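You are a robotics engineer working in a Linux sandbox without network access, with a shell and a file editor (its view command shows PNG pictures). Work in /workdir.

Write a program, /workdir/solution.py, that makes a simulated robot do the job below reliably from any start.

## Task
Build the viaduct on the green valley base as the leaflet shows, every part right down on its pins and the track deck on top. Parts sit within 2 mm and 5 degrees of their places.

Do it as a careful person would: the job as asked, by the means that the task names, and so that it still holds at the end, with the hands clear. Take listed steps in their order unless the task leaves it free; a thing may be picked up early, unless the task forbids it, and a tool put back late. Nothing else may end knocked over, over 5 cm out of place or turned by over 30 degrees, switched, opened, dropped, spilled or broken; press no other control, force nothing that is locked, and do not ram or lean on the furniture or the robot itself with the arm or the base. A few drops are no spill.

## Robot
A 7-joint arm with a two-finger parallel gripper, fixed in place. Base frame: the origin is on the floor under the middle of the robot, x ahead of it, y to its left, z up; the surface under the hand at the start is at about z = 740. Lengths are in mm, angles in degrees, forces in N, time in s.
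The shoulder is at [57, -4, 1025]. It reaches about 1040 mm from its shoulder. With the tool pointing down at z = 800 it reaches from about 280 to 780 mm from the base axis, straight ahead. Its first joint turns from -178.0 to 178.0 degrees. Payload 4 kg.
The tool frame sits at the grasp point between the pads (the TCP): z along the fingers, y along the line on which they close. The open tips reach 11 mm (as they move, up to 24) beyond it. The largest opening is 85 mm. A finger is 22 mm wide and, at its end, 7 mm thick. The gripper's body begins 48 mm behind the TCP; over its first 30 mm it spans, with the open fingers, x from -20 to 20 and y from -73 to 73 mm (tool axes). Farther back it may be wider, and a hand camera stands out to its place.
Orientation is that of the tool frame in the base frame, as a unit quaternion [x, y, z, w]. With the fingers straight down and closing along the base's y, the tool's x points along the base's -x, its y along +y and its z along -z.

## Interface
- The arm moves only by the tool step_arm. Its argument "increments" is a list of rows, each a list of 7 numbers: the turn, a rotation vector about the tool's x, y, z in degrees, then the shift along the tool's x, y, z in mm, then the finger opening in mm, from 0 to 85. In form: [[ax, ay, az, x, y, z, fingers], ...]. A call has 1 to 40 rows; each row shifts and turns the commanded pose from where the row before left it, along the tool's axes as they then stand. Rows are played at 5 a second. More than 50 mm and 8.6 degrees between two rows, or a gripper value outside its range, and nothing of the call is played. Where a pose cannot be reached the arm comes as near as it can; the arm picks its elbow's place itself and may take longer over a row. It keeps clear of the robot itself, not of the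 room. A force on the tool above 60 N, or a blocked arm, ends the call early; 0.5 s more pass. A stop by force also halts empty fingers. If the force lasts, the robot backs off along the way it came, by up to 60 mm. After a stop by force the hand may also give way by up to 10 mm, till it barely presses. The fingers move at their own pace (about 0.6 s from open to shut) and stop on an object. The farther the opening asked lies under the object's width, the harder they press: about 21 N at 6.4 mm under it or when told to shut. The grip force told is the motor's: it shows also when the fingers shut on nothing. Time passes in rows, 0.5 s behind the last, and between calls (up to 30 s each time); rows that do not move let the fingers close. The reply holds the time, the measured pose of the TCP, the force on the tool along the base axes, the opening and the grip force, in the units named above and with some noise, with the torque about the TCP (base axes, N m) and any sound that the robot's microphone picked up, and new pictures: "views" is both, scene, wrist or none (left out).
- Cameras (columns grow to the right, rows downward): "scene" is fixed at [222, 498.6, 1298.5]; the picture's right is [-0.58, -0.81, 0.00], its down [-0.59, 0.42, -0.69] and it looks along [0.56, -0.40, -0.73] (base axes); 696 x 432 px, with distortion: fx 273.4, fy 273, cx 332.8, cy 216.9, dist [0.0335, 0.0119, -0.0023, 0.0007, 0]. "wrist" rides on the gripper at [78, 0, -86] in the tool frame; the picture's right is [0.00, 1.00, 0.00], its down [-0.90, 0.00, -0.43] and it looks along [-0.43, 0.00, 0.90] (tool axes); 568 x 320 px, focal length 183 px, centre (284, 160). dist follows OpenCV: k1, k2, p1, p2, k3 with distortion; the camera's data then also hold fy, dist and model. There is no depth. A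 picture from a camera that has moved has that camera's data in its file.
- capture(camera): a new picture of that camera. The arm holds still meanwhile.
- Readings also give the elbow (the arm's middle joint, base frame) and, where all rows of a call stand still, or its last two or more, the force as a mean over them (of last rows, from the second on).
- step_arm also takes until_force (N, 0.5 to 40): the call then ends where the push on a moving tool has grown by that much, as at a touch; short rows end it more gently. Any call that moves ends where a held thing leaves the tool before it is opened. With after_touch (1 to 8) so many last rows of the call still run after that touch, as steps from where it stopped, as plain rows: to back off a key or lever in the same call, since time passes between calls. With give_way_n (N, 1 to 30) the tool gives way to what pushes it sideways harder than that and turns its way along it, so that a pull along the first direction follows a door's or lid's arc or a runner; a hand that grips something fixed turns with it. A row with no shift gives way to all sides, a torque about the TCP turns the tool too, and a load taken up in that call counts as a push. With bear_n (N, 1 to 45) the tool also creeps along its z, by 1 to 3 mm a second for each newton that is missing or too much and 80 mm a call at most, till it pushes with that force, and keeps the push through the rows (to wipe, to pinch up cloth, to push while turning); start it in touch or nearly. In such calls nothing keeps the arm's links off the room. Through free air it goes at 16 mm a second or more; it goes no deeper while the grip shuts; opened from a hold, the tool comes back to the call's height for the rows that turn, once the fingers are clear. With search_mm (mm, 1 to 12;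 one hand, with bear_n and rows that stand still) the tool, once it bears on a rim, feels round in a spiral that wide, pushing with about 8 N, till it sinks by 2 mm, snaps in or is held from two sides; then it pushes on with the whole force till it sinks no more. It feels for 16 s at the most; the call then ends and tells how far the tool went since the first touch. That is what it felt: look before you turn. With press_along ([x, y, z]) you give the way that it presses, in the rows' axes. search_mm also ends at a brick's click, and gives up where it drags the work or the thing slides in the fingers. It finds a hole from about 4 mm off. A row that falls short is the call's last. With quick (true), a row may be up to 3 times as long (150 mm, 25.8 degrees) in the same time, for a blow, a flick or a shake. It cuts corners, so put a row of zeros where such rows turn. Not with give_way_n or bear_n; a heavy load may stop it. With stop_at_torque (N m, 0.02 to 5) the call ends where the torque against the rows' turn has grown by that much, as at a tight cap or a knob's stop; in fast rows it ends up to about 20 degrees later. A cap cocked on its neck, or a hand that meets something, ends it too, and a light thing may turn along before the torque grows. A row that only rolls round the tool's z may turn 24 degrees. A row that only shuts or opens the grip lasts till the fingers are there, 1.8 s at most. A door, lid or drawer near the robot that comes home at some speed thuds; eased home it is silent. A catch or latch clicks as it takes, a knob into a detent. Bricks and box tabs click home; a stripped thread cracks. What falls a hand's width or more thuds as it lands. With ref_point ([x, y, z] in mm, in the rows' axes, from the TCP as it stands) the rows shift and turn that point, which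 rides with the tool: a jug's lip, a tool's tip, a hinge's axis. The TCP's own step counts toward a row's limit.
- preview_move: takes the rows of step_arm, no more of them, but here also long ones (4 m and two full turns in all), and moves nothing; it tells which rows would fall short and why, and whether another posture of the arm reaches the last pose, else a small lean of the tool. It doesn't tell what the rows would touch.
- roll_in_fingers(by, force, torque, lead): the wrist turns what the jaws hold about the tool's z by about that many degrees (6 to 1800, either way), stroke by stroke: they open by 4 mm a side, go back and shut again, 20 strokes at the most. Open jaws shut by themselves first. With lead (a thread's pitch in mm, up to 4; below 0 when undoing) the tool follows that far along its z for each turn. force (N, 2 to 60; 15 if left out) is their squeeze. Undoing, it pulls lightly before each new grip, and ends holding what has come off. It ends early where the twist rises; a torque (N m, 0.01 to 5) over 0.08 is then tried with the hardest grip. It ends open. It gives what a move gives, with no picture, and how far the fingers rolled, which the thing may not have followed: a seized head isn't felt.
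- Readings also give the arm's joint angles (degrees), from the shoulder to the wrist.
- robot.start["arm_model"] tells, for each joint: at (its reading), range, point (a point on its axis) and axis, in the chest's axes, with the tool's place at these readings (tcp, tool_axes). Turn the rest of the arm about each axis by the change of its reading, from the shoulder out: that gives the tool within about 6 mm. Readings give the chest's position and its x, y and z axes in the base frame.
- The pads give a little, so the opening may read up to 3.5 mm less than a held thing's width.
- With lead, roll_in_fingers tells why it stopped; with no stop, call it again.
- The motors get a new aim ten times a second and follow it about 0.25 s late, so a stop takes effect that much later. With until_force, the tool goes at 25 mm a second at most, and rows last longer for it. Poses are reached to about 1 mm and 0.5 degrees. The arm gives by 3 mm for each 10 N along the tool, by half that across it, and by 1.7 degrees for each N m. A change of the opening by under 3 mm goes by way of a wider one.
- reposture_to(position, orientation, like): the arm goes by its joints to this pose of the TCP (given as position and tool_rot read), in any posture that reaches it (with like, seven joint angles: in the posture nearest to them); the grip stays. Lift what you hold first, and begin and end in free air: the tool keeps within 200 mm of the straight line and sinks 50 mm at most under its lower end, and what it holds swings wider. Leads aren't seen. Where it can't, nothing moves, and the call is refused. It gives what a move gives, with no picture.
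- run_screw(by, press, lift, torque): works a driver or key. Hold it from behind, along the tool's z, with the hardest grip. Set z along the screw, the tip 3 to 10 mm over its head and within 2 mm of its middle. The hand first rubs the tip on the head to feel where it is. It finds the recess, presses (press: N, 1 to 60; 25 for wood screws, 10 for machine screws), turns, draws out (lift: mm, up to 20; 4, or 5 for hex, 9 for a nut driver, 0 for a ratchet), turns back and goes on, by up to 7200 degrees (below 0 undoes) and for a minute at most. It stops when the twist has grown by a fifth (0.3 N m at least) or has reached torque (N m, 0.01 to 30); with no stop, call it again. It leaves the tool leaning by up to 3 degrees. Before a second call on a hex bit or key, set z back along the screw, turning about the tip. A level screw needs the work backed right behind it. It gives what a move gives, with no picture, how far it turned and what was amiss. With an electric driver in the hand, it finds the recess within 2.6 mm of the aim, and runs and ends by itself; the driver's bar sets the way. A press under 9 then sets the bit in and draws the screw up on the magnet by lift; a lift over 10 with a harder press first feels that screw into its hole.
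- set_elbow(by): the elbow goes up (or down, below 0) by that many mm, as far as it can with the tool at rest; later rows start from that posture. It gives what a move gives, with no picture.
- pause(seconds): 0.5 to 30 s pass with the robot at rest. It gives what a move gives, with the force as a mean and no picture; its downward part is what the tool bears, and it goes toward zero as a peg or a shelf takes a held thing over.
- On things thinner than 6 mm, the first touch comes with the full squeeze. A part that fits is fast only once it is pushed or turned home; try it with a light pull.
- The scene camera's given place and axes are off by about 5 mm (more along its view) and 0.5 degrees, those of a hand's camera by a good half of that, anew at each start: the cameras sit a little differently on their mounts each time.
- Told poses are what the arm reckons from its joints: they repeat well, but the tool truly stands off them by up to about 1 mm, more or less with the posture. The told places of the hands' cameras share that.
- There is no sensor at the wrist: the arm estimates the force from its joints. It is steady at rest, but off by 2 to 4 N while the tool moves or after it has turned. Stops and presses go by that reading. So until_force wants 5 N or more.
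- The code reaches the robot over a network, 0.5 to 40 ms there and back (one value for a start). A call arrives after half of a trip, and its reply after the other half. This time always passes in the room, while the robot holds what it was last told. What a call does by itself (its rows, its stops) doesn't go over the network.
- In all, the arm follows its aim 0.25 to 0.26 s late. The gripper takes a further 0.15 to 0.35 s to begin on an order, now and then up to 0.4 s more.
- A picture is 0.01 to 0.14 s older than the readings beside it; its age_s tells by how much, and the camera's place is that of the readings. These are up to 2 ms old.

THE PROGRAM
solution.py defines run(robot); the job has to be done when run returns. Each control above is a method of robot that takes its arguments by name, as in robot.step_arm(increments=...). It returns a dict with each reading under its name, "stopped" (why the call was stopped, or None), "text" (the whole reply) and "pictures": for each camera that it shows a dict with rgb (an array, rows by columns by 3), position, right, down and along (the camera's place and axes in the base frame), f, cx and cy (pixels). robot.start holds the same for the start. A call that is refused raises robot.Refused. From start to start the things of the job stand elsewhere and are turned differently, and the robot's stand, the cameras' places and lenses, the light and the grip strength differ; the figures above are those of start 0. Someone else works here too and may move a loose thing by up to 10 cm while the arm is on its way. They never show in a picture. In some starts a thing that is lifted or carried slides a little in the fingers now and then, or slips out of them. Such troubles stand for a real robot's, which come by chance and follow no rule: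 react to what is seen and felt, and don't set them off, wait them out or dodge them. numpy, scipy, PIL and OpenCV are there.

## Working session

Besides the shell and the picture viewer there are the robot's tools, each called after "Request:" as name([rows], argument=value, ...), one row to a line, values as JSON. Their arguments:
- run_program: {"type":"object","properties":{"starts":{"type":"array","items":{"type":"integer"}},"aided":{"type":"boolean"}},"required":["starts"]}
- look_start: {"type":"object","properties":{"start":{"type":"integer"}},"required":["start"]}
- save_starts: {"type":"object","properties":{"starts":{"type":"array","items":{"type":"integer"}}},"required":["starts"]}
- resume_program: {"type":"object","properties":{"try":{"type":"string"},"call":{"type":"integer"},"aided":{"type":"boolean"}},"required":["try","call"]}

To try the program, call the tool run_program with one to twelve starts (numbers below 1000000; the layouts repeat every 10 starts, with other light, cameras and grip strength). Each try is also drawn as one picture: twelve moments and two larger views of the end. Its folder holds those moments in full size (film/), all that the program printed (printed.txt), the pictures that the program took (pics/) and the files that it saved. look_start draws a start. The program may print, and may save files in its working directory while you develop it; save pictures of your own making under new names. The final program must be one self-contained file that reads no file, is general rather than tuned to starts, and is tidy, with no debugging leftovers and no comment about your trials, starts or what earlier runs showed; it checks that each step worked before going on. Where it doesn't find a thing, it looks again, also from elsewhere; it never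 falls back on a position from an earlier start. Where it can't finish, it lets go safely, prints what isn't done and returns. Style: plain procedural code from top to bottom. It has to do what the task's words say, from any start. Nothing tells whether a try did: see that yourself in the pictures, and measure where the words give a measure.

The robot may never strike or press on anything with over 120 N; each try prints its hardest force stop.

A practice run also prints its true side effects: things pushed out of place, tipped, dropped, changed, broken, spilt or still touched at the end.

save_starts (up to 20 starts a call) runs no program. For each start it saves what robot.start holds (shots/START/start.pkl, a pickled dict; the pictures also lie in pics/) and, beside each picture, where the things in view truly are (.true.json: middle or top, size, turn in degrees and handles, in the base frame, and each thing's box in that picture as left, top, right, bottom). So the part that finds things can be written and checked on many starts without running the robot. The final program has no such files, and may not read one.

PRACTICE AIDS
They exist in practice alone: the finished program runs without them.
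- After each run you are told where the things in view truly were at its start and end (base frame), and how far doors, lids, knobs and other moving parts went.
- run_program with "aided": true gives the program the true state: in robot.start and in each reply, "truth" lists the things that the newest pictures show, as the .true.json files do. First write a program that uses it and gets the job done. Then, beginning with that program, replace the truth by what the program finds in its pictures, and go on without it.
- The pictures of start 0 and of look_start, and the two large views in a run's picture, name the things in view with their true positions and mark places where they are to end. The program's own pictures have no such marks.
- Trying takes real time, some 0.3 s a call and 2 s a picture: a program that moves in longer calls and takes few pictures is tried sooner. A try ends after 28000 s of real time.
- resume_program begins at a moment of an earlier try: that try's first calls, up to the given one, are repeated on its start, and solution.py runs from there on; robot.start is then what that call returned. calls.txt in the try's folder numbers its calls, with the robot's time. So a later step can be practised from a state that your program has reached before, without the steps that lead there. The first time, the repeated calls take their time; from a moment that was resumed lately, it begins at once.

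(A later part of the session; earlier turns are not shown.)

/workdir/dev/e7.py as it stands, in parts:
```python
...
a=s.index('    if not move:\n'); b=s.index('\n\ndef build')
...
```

View /workdir/tmp/a.png

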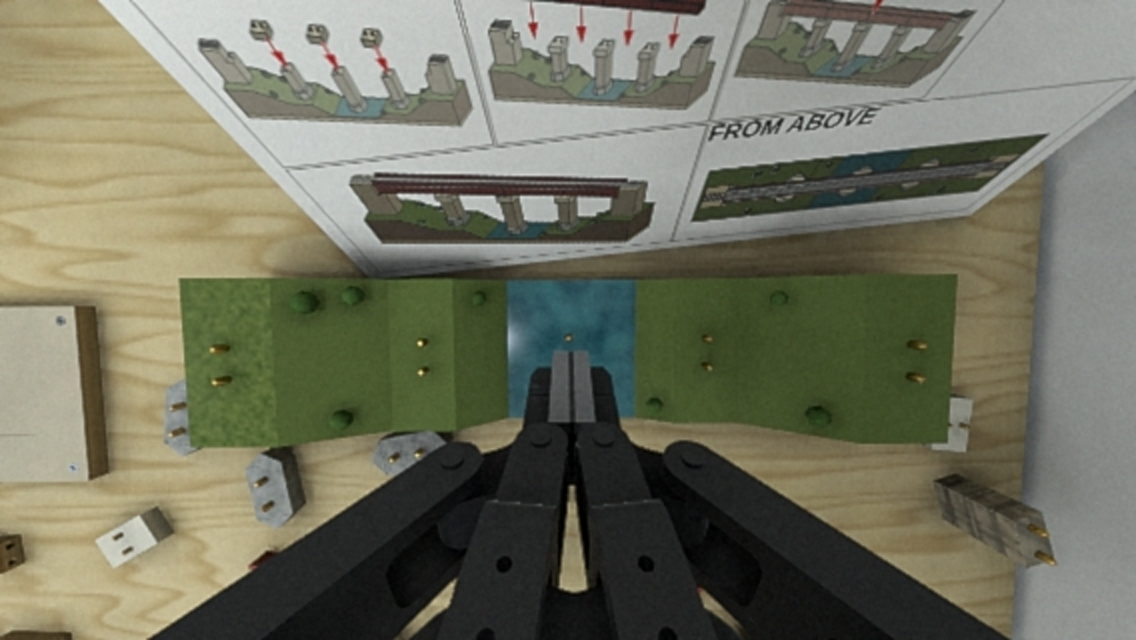

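Request:
run_program(starts=[73510,182641,264972,351283,447694,529305,618816,790427,853138,967749])

```text
start 73510: the program ran to its end; ended at 932 s after 453 calls; force stops 0; side effects: none; picture: runs/038_start73510/film.png
truly, at the start (base frame, mm): stone abutment middle [608.0, -348.0, 771.0], turned 78.0 degrees; stone abutment middle [449.0, 127.0, 771.0], turned 11.0 degrees; pier footing middle [418.0, -9.0, 751.0], turned -155.0 degrees; short stone pier middle [540.0, -314.0, 763.0], turned -162.0 degrees; pier cap middle [437.0, 64.0, 748.0], turned -19.0 degrees; pier footing middle [491.0, 247.0, 751.0], turned 87.0 degrees; tall stone pier middle [664.0, -215.0, 775.0], turned 65.0 degrees; pier cap middle [642.0, -42.0, 748.0], turned -87.0 degrees; pier footing middle [691.0, 41.0, 751.0], turned 82.0 degrees; medium stone pier middle [688.0, -118.0, 769.0], turned -159.0 degrees; pier cap middle [591.0, -93.0, 748.0], turned 100.0 degrees; girder span middle [713.0, 231.0, 748.0], turned 14.0 degrees; girder span middle [589.0, 90.0, 748.0], turned -96.0 degrees; girder span middle [438.0, -190.0, 748.0], turned 24.0 degrees; girder span middle [421.0, -110.0, 748.0], turned -158.0 degrees; track deck middle [535.0, -56.0, 748.0], turned -91.0 degrees
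truly, at the end (base frame, mm): stone abutment middle [770.0, -247.0, 831.0], turned -91.0 degrees; stone abutment middle [770.0, 133.0, 831.0], turned 90.0 degrees; pier footing middle [770.0, -57.0, 763.0], turned 90.0 degrees; short stone pier middle [770.0, 33.0, 813.0], turned 90.0 degrees; pier cap middle [770.0, -148.0, 836.0], turned 90.0 degrees; pier footing middle [770.0, 33.0, 787.0], turned 90.0 degrees; tall stone pier middle [770.0, -57.0, 801.0], turned 90.0 degrees; pier cap middle [770.0, -57.0, 836.0], turned -91.0 degrees; pier footing middle [770.0, -148.0, 775.0], turned 90.0 degrees; medium stone pier middle [770.0, -148.0, 807.0], turned 90.0 degrees; pier cap middle [770.0, 33.0, 836.0], turned -91.0 degrees; girder span middle [770.0, -12.0, 848.0], turned -90.0 degrees; girder span middle [771.0, -193.0, 848.0], turned -90.0 degrees; girder span middle [770.0, 78.0, 848.0], turned -90.0 degrees; girder span middle [770.0, -102.0, 848.0], turned -90.0 degrees; track deck middle [770.0, -57.0, 857.0], turned -90.0 degrees
The viaduct is built.

start 182641: the program ran to its end; ended at 1069 s after 510 calls; force stops 0; side effects: none; picture: runs/038_start182641/film.png
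truly, at the start (base frame, mm): stone abutment middle [606.0, -172.0, 771.0], turned -38.0 degrees; stone abutment middle [616.0, 161.0, 771.0], turned -178.0 degrees; pier footing middle [399.0, 251.0, 751.0], turned -94.0 degrees; short stone pier middle [703.0, -209.0, 763.0], turned 86.0 degrees; pier cap middle [623.0, -101.0, 748.0], turned 10.0 degrees; pier footing middle [458.0, 358.0, 751.0], turned -129.0 degrees; tall stone pier middle [567.0, -234.0, 775.0], turned -102.0 degrees; pier cap middle [541.0, 410.0, 748.0], turned -175.0 degrees; pier footing middle [587.0, 35.0, 751.0], turned -118.0 degrees; medium stone pier middle [540.0, -110.0, 769.0], turned 94.0 degrees; pier cap middle [558.0, 103.0, 748.0], turned -62.0 degrees; girder span middle [364.0, 149.0, 748.0], turned 120.0 degrees; girder span middle [644.0, 276.0, 748.0], turned -128.0 degrees; girder span middle [402.0, -63.0, 748.0], turned 66.0 degrees; girder span middle [378.0, -197.0, 748.0], turned 60.0 degrees; track deck middle [492.0, 43.0, 748.0], turned -90.0 degrees
truly, at the end (base frame, mm): stone abutment middle [720.0, 232.0, 831.0], turned 91.0 degrees; stone abutment middle [720.0, -148.0, 831.0], turned -90.0 degrees; pier footing middle [720.0, -47.0, 775.0], turned 90.0 degrees; short stone pier middle [720.0, 133.0, 813.0], turned 90.0 degrees; pier cap middle [720.0, 43.0, 836.0], turned 90.0 degrees; pier footing middle [720.0, 43.0, 763.0], turned -90.0 degrees; tall stone pier middle [720.0, 43.0, 801.0], turned -90.0 degrees; pier cap middle [720.0, -47.0, 836.0], turned 91.0 degrees; pier footing middle [720.0, 133.0, 787.0], turned -89.0 degrees; medium stone pier middle [720.0, -47.0, 807.0], turned -90.0 degrees; pier cap middle [721.0, 133.0, 836.0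], turned 89.0 degrees; girder span middle [721.0, 178.0, 848.0], turned -90.0 degrees; girder span middle [721.0, -92.0, 848.0], turned 90.0 degrees; girder span middle [721.0, -2.0, 848.0], turned -90.0 degrees; girder span middle [721.0, 87.0, 848.0], turned -90.0 degrees; track deck middle [721.0, 42.0, 857.0], turned -90.0 degrees
The girder slipped out of the fingers and will be looked for.
The viaduct is built.

start 264972: the program ran to its end; ended at 844 s after 424 calls; force stops 0; side effects: none; picture: runs/038_start264972/film.png
truly, at the start (base frame, mm): stone abutment middle [569.0, -217.0, 771.0], turned -122.0 degrees; stone abutment middle [475.0, 232.0, 771.0], turned 69.0 degrees; pier footing middle [599.0, 337.0, 751.0], turned -135.0 degrees; short stone pier middle [352.0, -234.0, 763.0], turned -45.0 degrees; pier cap middle [792.0, 285.0, 748.0], turned -23.0 degrees; pier footing middle [408.0, -10.0, 751.0], turned 176.0 degrees; tall stone pier middle [374.0, -111.0, 775.0], turned 71.0 degrees; pier cap middle [540.0, 176.0, 748.0], turned 163.0 degrees; pier footing middle [600.0, 93.0, 751.0], turned -93.0 degrees; medium stone pier middle [597.0, -114.0, 769.0], turned 110.0 degrees; pier cap middle [445.0, -289.0, 748.0], turned 178.0 degrees; girder span middle [618.0, 208.0, 748.0], turned -56.0 degrees; girder span middle [602.0, -38.0, 748.0], turned 20.0 degrees; girder span middle [349.0, 103.0, 748.0], turned 39.0 degrees; girder span middle [551.0, -308.0, 748.0], turned 33.0 degrees; track deck middle [492.0, -7.0, 748.0], turned -90.0 degrees
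truly, at the end (base frame, mm): stone abutment middle [720.0, -198.0, 831.0], turned -90.0 degrees; stone abutment middle [720.0, 183.0, 831.0], turned 90.0 degrees; pier footing middle [720.0, -98.0, 775.0], turned 89.0 degrees; short stone pier middle [720.0, 82.0, 813.0], turned 90.0 degrees; pier cap middle [720.0, -8.0, 836.0], turned -90.0 degrees; pier footing middle [720.0, -8.0, 763.0], turned 90.0 degrees; tall stone pier middle [720.0, -8.0, 801.0], turned 90.0 degrees; pier cap middle [720.0, 82.0, 836.0], turned 90.0 degrees; pier footing middle [720.0, 82.0, 787.0], turned -90.0 degrees; medium stone pier middle [720.0, -98.0, 807.0], turned 90.0 degrees; pier cap middle [720.0, -97.0, 836.0], turned -90.0 degrees; girder span middle [720.0, -53.0, 848.0], turned -90.0 degrees; girder span middle [721.0, 127.0, 848.0], turned -90.0 degrees; girder span middle [721.0, 37.0, 848.0], turned 90.0 degrees; girder span middle [720.0, -143.0, 848.0], turned 90.0 degrees; track deck middle [720.0, -8.0, 857.0], turned 90.0 degrees
The viaduct is built.

start 351283: the program ran to its end; ended at 1065 s after 509 calls; force stops 0; side effects: none; picture: runs/038_start351283/film.png
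truly, at the start (base frame, mm): stone abutment middle [506.0, -377.0, 771.0], turned -166.0 degrees; stone abutment middle [569.0, -174.0, 771.0], turned 79.0 degrees; pier footing middle [603.0, -385.0, 751.0], turned -34.0 degrees; short stone pier middle [243.0, -437.0, 763.0], turned -117.0 degrees; pier cap middle [702.0, -194.0, 748.0], turned -16.0 degrees; pier footing middle [732.0, -293.0, 751.0], turned 39.0 degrees; tall stone pier middle [362.0, -274.0, 775.0], turned -118.0 degrees; pier cap middle [345.0, -667.0, 748.0], turned -140.0 degrees; pier footing middle [654.0, -295.0, 751.0], turned 55.0 degrees; medium stone pier middle [294.0, -635.0, 769.0], turned -117.0 degrees; pier cap middle [222.0, -491.0, 748.0], turned 137.0 degrees; girder span middle [462.0, -178.0, 748.0], turned 65.0 degrees; girder span middle [584.0, -261.0, 748.0], turned 32.0 degrees; girder span middle [420.0, -463.0, 748.0], turned -9.0 degrees; girder span middle [288.0, -293.0, 748.0], turned 112.0 degrees; track deck middle [406.0, -355.0, 748.0], turned -134.0 degrees
truly, at the end (base frame, mm): stone abutment middle [709.0, -380.0, 831.0], turned 45.0 degrees; stone abutment middle [440.0, -649.0, 831.0], turned -135.0 degrees; pier footing middle [511.0, -578.0, 775.0], turned 45.0 degrees; short stone pier middle [638.0, -451.0, 813.0], turned 46.0 degrees; pier footing middle [574.0, -515.0, 763.0], turned 45.0 degrees; tall stone pier middle [574.0, -514.0, 801.0], turned -135.0 degrees; pier footing middle [638.0, -451.0, 787.0], turned 45.0 degrees; medium stone pier middle [511.0, -578.0, 807.0], turned -135.0 degrees; girder span middle [542.0, -546.0, 848.0], turned -135.0 degrees; girder span middle [606.0, -482.0, 848.0], turned 45.0 degrees; girder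 span middle [670.0, -419.0, 848.0], turned -135.0 degrees; girder span middle [479.0, -610.0, 848.0], turned -135.0 degrees; track deck middle [574.0, -514.0, 857.0], turned -135.0 degrees; viaduct leaflet middle [649.0, -676.0, 873.0], turned -129.0 degrees
The abutment slipped out of the fingers and will be looked for.
The deck slipped out of the fingers and will be looked for.
The viaduct is built.

start 447694: the program ran to its end; ended at 1638 s after 795 calls; force stops 0; side effects: none; picture: runs/038_start447694/film.png
truly, at the start (base frame, mm): stone abutment middle [390.0, -193.0, 771.0], turned 147.0 degrees; stone abutment middle [626.0, 319.0, 771.0], turned -164.0 degrees; pier footing middle [556.0, 244.0, 751.0], turned 125.0 degrees; short stone pier middle [418.0, -73.0, 763.0], turned 109.0 degrees; pier cap middle [437.0, 357.0, 748.0], turned -133.0 degrees; pier footing middle [604.0, -61.0, 751.0], turned 103.0 degrees; tall stone pier middle [324.0, -97.0, 775.0], turned -178.0 degrees; pier cap middle [712.0, 309.0, 748.0], turned 50.0 degrees; pier footing middle [591.0, 78.0, 751.0], turned -174.0 degrees; medium stone pier middle [650.0, 134.0, 769.0], turned -62.0 degrees; pier cap middle [374.0, 35.0, 748.0], turned 95.0 degrees; girder span middle [401.0, 232.0, 748.0], turned 51.0 degrees; girder span middle [647.0, 52.0, 748.0], turned -84.0 degrees; girder span middle [521.0, -214.0, 748.0], turned -16.0 degrees; girder span middle [563.0, -141.0, 748.0], turned -31.0 degrees; track deck middle [477.0, 103.0, 748.0], turned -90.0 degrees
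truly, at the end (base frame, mm): stone abutment middle [720.0, 233.0, 831.0], turned 90.0 degrees; stone abutment middle [720.0, -148.0, 831.0], turned -89.0 degrees; pier footing middle [720.0, -48.0, 775.0], turned 90.0 degrees; short stone pier middle [720.0, 132.0, 813.0], turned -90.0 degrees; pier cap middle [720.0, 133.0, 836.0], turned -90.0 degrees; pier footing middle [720.0, 42.0, 763.0], turned 90.0 degrees; tall stone pier middle [720.0, 42.0, 801.0], turned -90.0 degrees; pier cap middle [720.0, -48.0, 836.0], turned 90.0 degrees; pier footing middle [720.0, 133.0, 787.0], turned 90.0 degrees; medium stone pier middle [720.0, -48.0, 807.0], turned 89.0 degrees; pier cap middle [720.0, 43.0, 836.0], turned -90.0 degrees; girder span middle [720.0, -3.0, 848.0], turned 90.0 degrees; girder span middle [719.0, -93.0, 848.0], turned 90.0 degrees; girder span middle [720.0, 88.0, 848.0], turned -90.0 degrees; girder span middle [720.0, 178.0, 848.0], turned 90.0 degrees; track deck middle [720.0, 44.0, 857.0], turned -90.0 degrees
The girder slipped out of the fingers and will be looked for.
The girder slipped out of the fingers and will be looked for.
The viaduct is built.

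start 529305: the program ran to its end; ended at 898 s after 423 calls; force stops 0; side effects: none; picture: runs/038_start529305/film.png
truly, at the start (base frame, mm): stone abutment middle [448.0, -155.0, 771.0], turned 5.0 degrees; stone abutment middle [629.0, 359.0, 771.0], turned -176.0 degrees; pier footing middle [780.0, 318.0, 751.0], turned 3.0 degrees; short stone pier middle [654.0, -243.0, 763.0], turned 141.0 degrees; pier cap middle [478.0, 43.0, 748.0], turned -75.0 degrees; pier footing middle [649.0, 75.0, 751.0], turned 79.0 degrees; tall stone pier middle [731.0, -205.0, 775.0], turned -37.0 degrees; pier cap middle [673.0, -99.0, 748.0], turned 24.0 degrees; pier footing middle [647.0, 243.0, 751.0], turned -18.0 degrees; medium stone pier middle [616.0, -143.0, 769.0], turned -95.0 degrees; pier cap middle [535.0, -183.0, 748.0], turned 31.0 degrees; girder span middle [675.0, 1.0, 748.0], turned -30.0 degrees; girder span middle [441.0, 293.0, 748.0], turned -175.0 degrees; girder span middle [395.0, 68.0, 748.0], turned -29.0 degrees; girder span middle [456.0, -62.0, 748.0], turned 154.0 degrees; track deck middle [557.0, 113.0, 748.0], turned -92.0 degrees
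truly, at the end (base frame, mm): stone abutment middle [770.0, 233.0, 831.0], turned 90.0 degrees; stone abutment middle [770.0, -147.0, 831.0], turned -90.0 degrees; pier footing middle [770.0, -47.0, 775.0], turned 90.0 degrees; short stone pier middle [770.0, 133.0, 813.0], turned -91.0 degrees; pier cap middle [770.0, 133.0, 836.0], turned -91.0 degrees; pier footing middle [770.0, 133.0, 787.0], turned 90.0 degrees; tall stone pier middle [770.0, 43.0, 801.0], turned 90.0 degrees; pier cap middle [770.0, -47.0, 836.0], turned -90.0 degrees; pier footing middle [770.0, 43.0, 763.0], turned -90.0 degrees; medium stone pier middle [770.0, -47.0, 807.0], turned 90.0 degrees; pier cap middle [770.0, 43.0, 836.0], turned -90.0 degrees; girder span middle [770.0, -92.0, 848.0], turned -90.0 degrees; girder span middle [770.0, 88.0, 848.0], turned 90.0 degrees; girder span middle [770.0, 178.0, 848.0], turned -90.0 degrees; girder span middle [770.0, -2.0, 848.0], turned 90.0 degrees; track deck middle [770.0, 44.0, 857.0], turned 90.0 degrees
The viaduct is built.

start 618816: the program ran to its end; ended at 1106 s after 539 calls; force stops 0; side effects: none; picture: runs/038_start618816/film.png
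truly, at the start (base frame, mm): stone abutment middle [795.0, -266.0, 771.0], turned 22.0 degrees; stone abutment middle [361.0, 102.0, 771.0], turned 108.0 degrees; pier footing middle [513.0, 265.0, 751.0], turned 58.0 degrees; short stone pier middle [318.0, -243.0, 763.0], turned -23.0 degrees; pier cap middle [704.0, -307.0, 748.0], turned -179.0 degrees; pier footing middle [433.0, 48.0, 751.0], turned -129.0 degrees; tall stone pier middle [371.0, -128.0, 775.0], turned -11.0 degrees; pier cap middle [582.0, 201.0, 748.0], turned 166.0 degrees; pier footing middle [594.0, 62.0, 751.0], turned 152.0 degrees; medium stone pier middle [644.0, -170.0, 769.0], turned -174.0 degrees; pier cap middle [449.0, -68.0, 748.0], turned 145.0 degrees; girder span middle [689.0, 196.0, 748.0], turned 47.0 degrees; girder span middle [602.0, -40.0, 748.0], turned 25.0 degrees; girder span middle [572.0, -227.0, 748.0], turned 121.0 degrees; girder span middle [424.0, -305.0, 748.0], turned 118.0 degrees; track deck middle [505.0, -63.0, 748.0], turned -90.0 degrees
truly, at the end (base frame, mm): stone abutment middle [720.0, -247.0, 831.0], turned -90.0 degrees; stone abutment middle [720.0, 133.0, 831.0], turned 90.0 degrees; pier footing middle [720.0, -147.0, 775.0], turned -90.0 degrees; short stone pier middle [720.0, 33.0, 813.0], turned -90.0 degrees; pier cap middle [720.0, -147.0, 836.0], turned -90.0 degrees; pier footing middle [720.0, -57.0, 763.0], turned 90.0 degrees; tall stone pier middle [720.0, -57.0, 801.0], turned -90.0 degrees; pier cap middle [720.0, -57.0, 836.0], turned 90.0 degrees; pier footing middle [720.0, 33.0, 787.0], turned -90.0 degrees; medium stone pier middle [720.0, -147.0, 807.0], turned -90.0 degrees; pier cap middle [720.0, 33.0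, 836.0], turned 90.0 degrees; girder span middle [720.0, -192.0, 848.0], turned 90.0 degrees; girder span middle [720.0, 78.0, 848.0], turned 90.0 degrees; girder span middle [720.0, -12.0, 848.0], turned -90.0 degrees; girder span middle [720.0, -102.0, 848.0], turned 90.0 degrees; track deck middle [720.0, -58.0, 857.0], turned -90.0 degrees
The footing slipped out of the fingers and will be looked for.
The footing slipped out of the fingers and will be looked for.
The short pier slipped out of the fingers and will be looked for.
The viaduct is built.

start 790427: the program ran to its end; ended at 949 s after 438 calls; force stops 0; side effects: none; picture: runs/038_start790427/film.png
truly, at the start (base frame, mm): stone abutment middle [463.0, 14.0, 771.0], turned 24.0 degrees; stone abutment middle [791.0, 287.0, 771.0], turned 57.0 degrees; pier footing middle [441.0, 160.0, 751.0], turned -89.0 degrees; short stone pier middle [538.0, -290.0, 763.0], turned 148.0 degrees; pier cap middle [507.0, -117.0, 748.0], turned -8.0 degrees; pier footing middle [429.0, 226.0, 751.0], turned 101.0 degrees; tall stone pier middle [422.0, -115.0, 775.0], turned -84.0 degrees; pier cap middle [663.0, -4.0, 748.0], turned 4.0 degrees; pier footing middle [631.0, 286.0, 751.0], turned 118.0 degrees; medium stone pier middle [638.0, -202.0, 769.0], turned -69.0 degrees; girder span middle [662.0, 99.0, 748.0], turned -102.0 degrees; girder span middle [719.0, 228.0, 748.0], turned 5.0 degrees; girder span middle [412.0, -211.0, 748.0], turned 17.0 degrees; girder span middle [676.0, -82.0, 748.0], turned 156.0 degrees; track deck middle [563.0, -27.0, 748.0], turned -88.0 degrees; concrete buffer stop middle [544.0, 398.0, 754.0], turned -2.0 degrees
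truly, at the end (base frame, mm): stone abutment middle [770.0, -197.0, 831.0], turned -91.0 degrees; stone abutment middle [770.0, 183.0, 831.0], turned 90.0 degrees; pier footing middle [770.0, -97.0, 775.0], turned -90.0 degrees; short stone pier middle [770.0, 83.0, 813.0], turned -90.0 degrees; pier cap middle [770.0, -7.0, 836.0], turned -90.0 degrees; pier footing middle [770.0, -7.0, 763.0], turned -90.0 degrees; tall stone pier middle [770.0, -7.0, 801.0], turned 90.0 degrees; pier cap middle [770.0, 83.0, 836.0], turned 89.0 degrees; pier footing middle [770.0, 83.0, 787.0], turned 90.0 degrees; medium stone pier middle [770.0, -97.0, 807.0], turned 90.0 degrees; pier cap middle [770.0, -97.0, 836.0], turned 90.0 degrees; girder span middle [770.0, 128.0, 848.0], turned -90.0 degrees; girder span middle [771.0, -142.0, 848.0], turned -90.0 degrees; girder span middle [770.0, -52.0, 848.0], turned -90.0 degrees; girder span middle [770.0, 38.0, 848.0], turned -90.0 degrees; track deck middle [770.0, -6.0, 857.0], turned 90.0 degrees
The viaduct is built.

start 853138: the program ran to its end; ended at 934 s after 466 calls; force stops 0; side effects: none; picture: runs/038_start853138/film.png
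truly, at the start (base frame, mm): stone abutment middle [450.0, -42.0, 771.0], turned 55.0 degrees; stone abutment middle [477.0, 204.0, 771.0], turned -41.0 degrees; pier footing middle [613.0, 119.0, 751.0], turned -8.0 degrees; short stone pier middle [622.0, 44.0, 763.0], turned -174.0 degrees; pier cap middle [693.0, -75.0, 748.0], turned -99.0 degrees; pier footing middle [818.0, 336.0, 751.0], turned -42.0 degrees; tall stone pier middle [591.0, -60.0, 775.0], turned -164.0 degrees; pier cap middle [723.0, -208.0, 748.0], turned -154.0 degrees; pier footing middle [477.0, 66.0, 751.0], turned -139.0 degrees; medium stone pier middle [687.0, 64.0, 769.0], turned -132.0 degrees; pier cap middle [381.0, 48.0, 748.0], turned -68.0 degrees; girder span middle [609.0, 266.0, 748.0], turned 160.0 degrees; girder span middle [548.0, 358.0, 748.0], turned 22.0 degrees; girder span middle [646.0, -196.0, 748.0], turned -110.0 degrees; girder span middle [438.0, -170.0, 748.0], turned -154.0 degrees; track deck middle [542.0, 43.0, 748.0], turned -90.0 degrees
truly, at the end (base frame, mm): stone abutment middle [770.0, -147.0, 831.0], turned -90.0 degrees; stone abutment middle [770.0, 233.0, 831.0], turned 91.0 degrees; pier footing middle [770.0, 43.0, 763.0], turned -90.0 degrees; short stone pier middle [770.0, 133.0, 813.0], turned 90.0 degrees; pier cap middle [770.0, 43.0, 836.0], turned -90.0 degrees; pier footing middle [770.0, -47.0, 775.0], turned -90.0 degrees; tall stone pier middle [770.0, 43.0, 801.0], turned -90.0 degrees; pier cap middle [770.0, -48.0, 836.0], turned 90.0 degrees; pier footing middle [770.0, 133.0, 787.0], turned 90.0 degrees; medium stone pier middle [770.0, -47.0, 807.0], turned -90.0 degrees; pier cap middle [770.0, 133.0, 836.0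], turned 90.0 degrees; girder span middle [770.0, 178.0, 848.0], turned -90.0 degrees; girder span middle [770.0, 88.0, 848.0], turned 90.0 degrees; girder span middle [770.0, -2.0, 848.0], turned -90.0 degrees; girder span middle [770.0, -92.0, 848.0], turned -90.0 degrees; track deck middle [770.0, 42.0, 857.0], turned 90.0 degrees
The cap slipped out of the fingers and will be looked for.
The cap slipped out of the fingers and will be looked for.
The viaduct is built.

start 967749: the program ran to its end; ended at 1001 s after 460 calls; force stops 0; side effects: none; picture: runs/038_start967749/film.png
truly, at the start (base frame, mm): stone abutment middle [447.0, -141.0, 771.0], turned 167.0 degrees; stone abutment middle [579.0, 53.0, 771.0], turned -170.0 degrees; pier footing middle [777.0, 176.0, 751.0], turned 46.0 degrees; short stone pier middle [568.0, -402.0, 763.0], turned -124.0 degrees; pier cap middle [602.0, -121.0, 748.0], turned 38.0 degrees; pier footing middle [645.0, -8.0, 751.0], turned -174.0 degrees; tall stone pier middle [579.0, -240.0, 775.0], turned -103.0 degrees; pier cap middle [361.0, -119.0, 748.0], turned -153.0 degrees; pier footing middle [671.0, 177.0, 751.0], turned 10.0 degrees; medium stone pier middle [618.0, -301.0, 769.0], turned 12.0 degrees; pier cap middle [651.0, -243.0, 748.0], turned -163.0 degrees; girder span middle [427.0, 160.0, 748.0], turned 151.0 degrees; girder span middle [378.0, 30.0, 748.0], turned -81.0 degrees; girder span middle [444.0, -308.0, 748.0], turned 168.0 degrees; girder span middle [392.0, -201.0, 748.0], turned 176.0 degrees; track deck middle [510.0, -70.0, 748.0], turned -90.0 degrees
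truly, at the end (base frame, mm): stone abutment middle [720.0, -298.0, 831.0], turned -90.0 degrees; stone abutment middle [720.0, 83.0, 831.0], turned 90.0 degrees; pier footing middle [720.0, -108.0, 763.0], turned 90.0 degrees; short stone pier middle [720.0, -17.0, 813.0], turned 90.0 degrees; pier cap middle [720.0, -107.0, 836.0], turned -90.0 degrees; pier footing middle [720.0, -198.0, 775.0], turned 90.0 degrees; tall stone pier middle [720.0, -108.0, 801.0], turned -90.0 degrees; pier cap middle [720.0, -17.0, 836.0], turned 90.0 degrees; pier footing middle [720.0, -17.0, 787.0], turned -90.0 degrees; medium stone pier middle [720.0, -198.0, 807.0], turned -90.0 degrees; pier cap middle [720.0, -198.0, 836.0], turned 90.0 degrees; girder span middle [720.0, 28.0, 848.0], turned 90.0 degrees; girder span middle [720.0, -242.0, 848.0], turned 90.0 degrees; girder span middle [720.0, -152.0, 848.0], turned 90.0 degrees; girder span middle [720.0, -62.0, 848.0], turned 90.0 degrees; track deck middle [720.0, -107.0, 857.0], turned -90.0 degrees
The viaduct is built.
```

```bash
cd /workdir/runs/038_start351283/pics; python3 - <<'E'
import glob,cv2,numpy as np
f=sorted(glob.glob('*_wrist.png'))[-8:-4]
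ims=[cv2.imread(x) for x in f]
cv2.imwrite('/workdir/tmp/a.png',np.vstack([np.hstack(ims[:2]),np.hstack(ims[2:])]))
E
cd /workdir; grep -c slipped runs/03[78]_*/printed.txt | awk -F: '{n+=$2; if($2)k++} END{print n" slips in "k" of "NR" tries"}'; md5sum solution.py runs/037_start140/solution.py runs/038_start351283/solution.py
```

```text
15 slips in 8 of 20 tries
947d0f8483230c497f91ce0ee4d89b06  solution.py
947d0f8483230c497f91ce0ee4d89b06  runs/037_start140/solution.py
947d0f8483230c497f91ce0ee4d89b06  runs/038_start351283/solution.py
```

View /workdir/tmp/a.png

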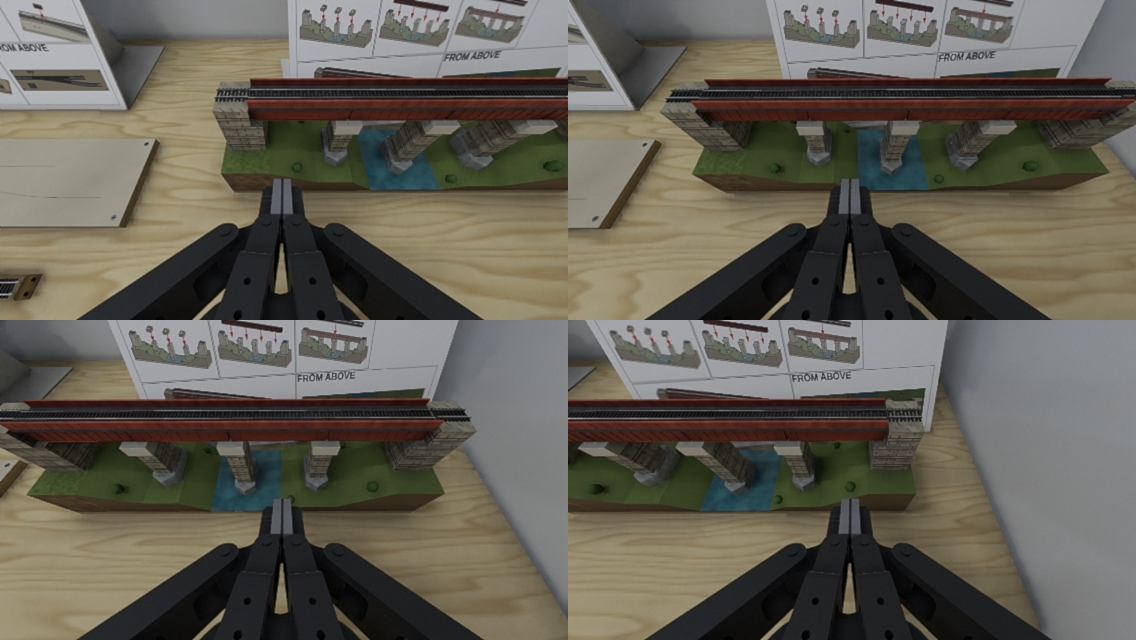

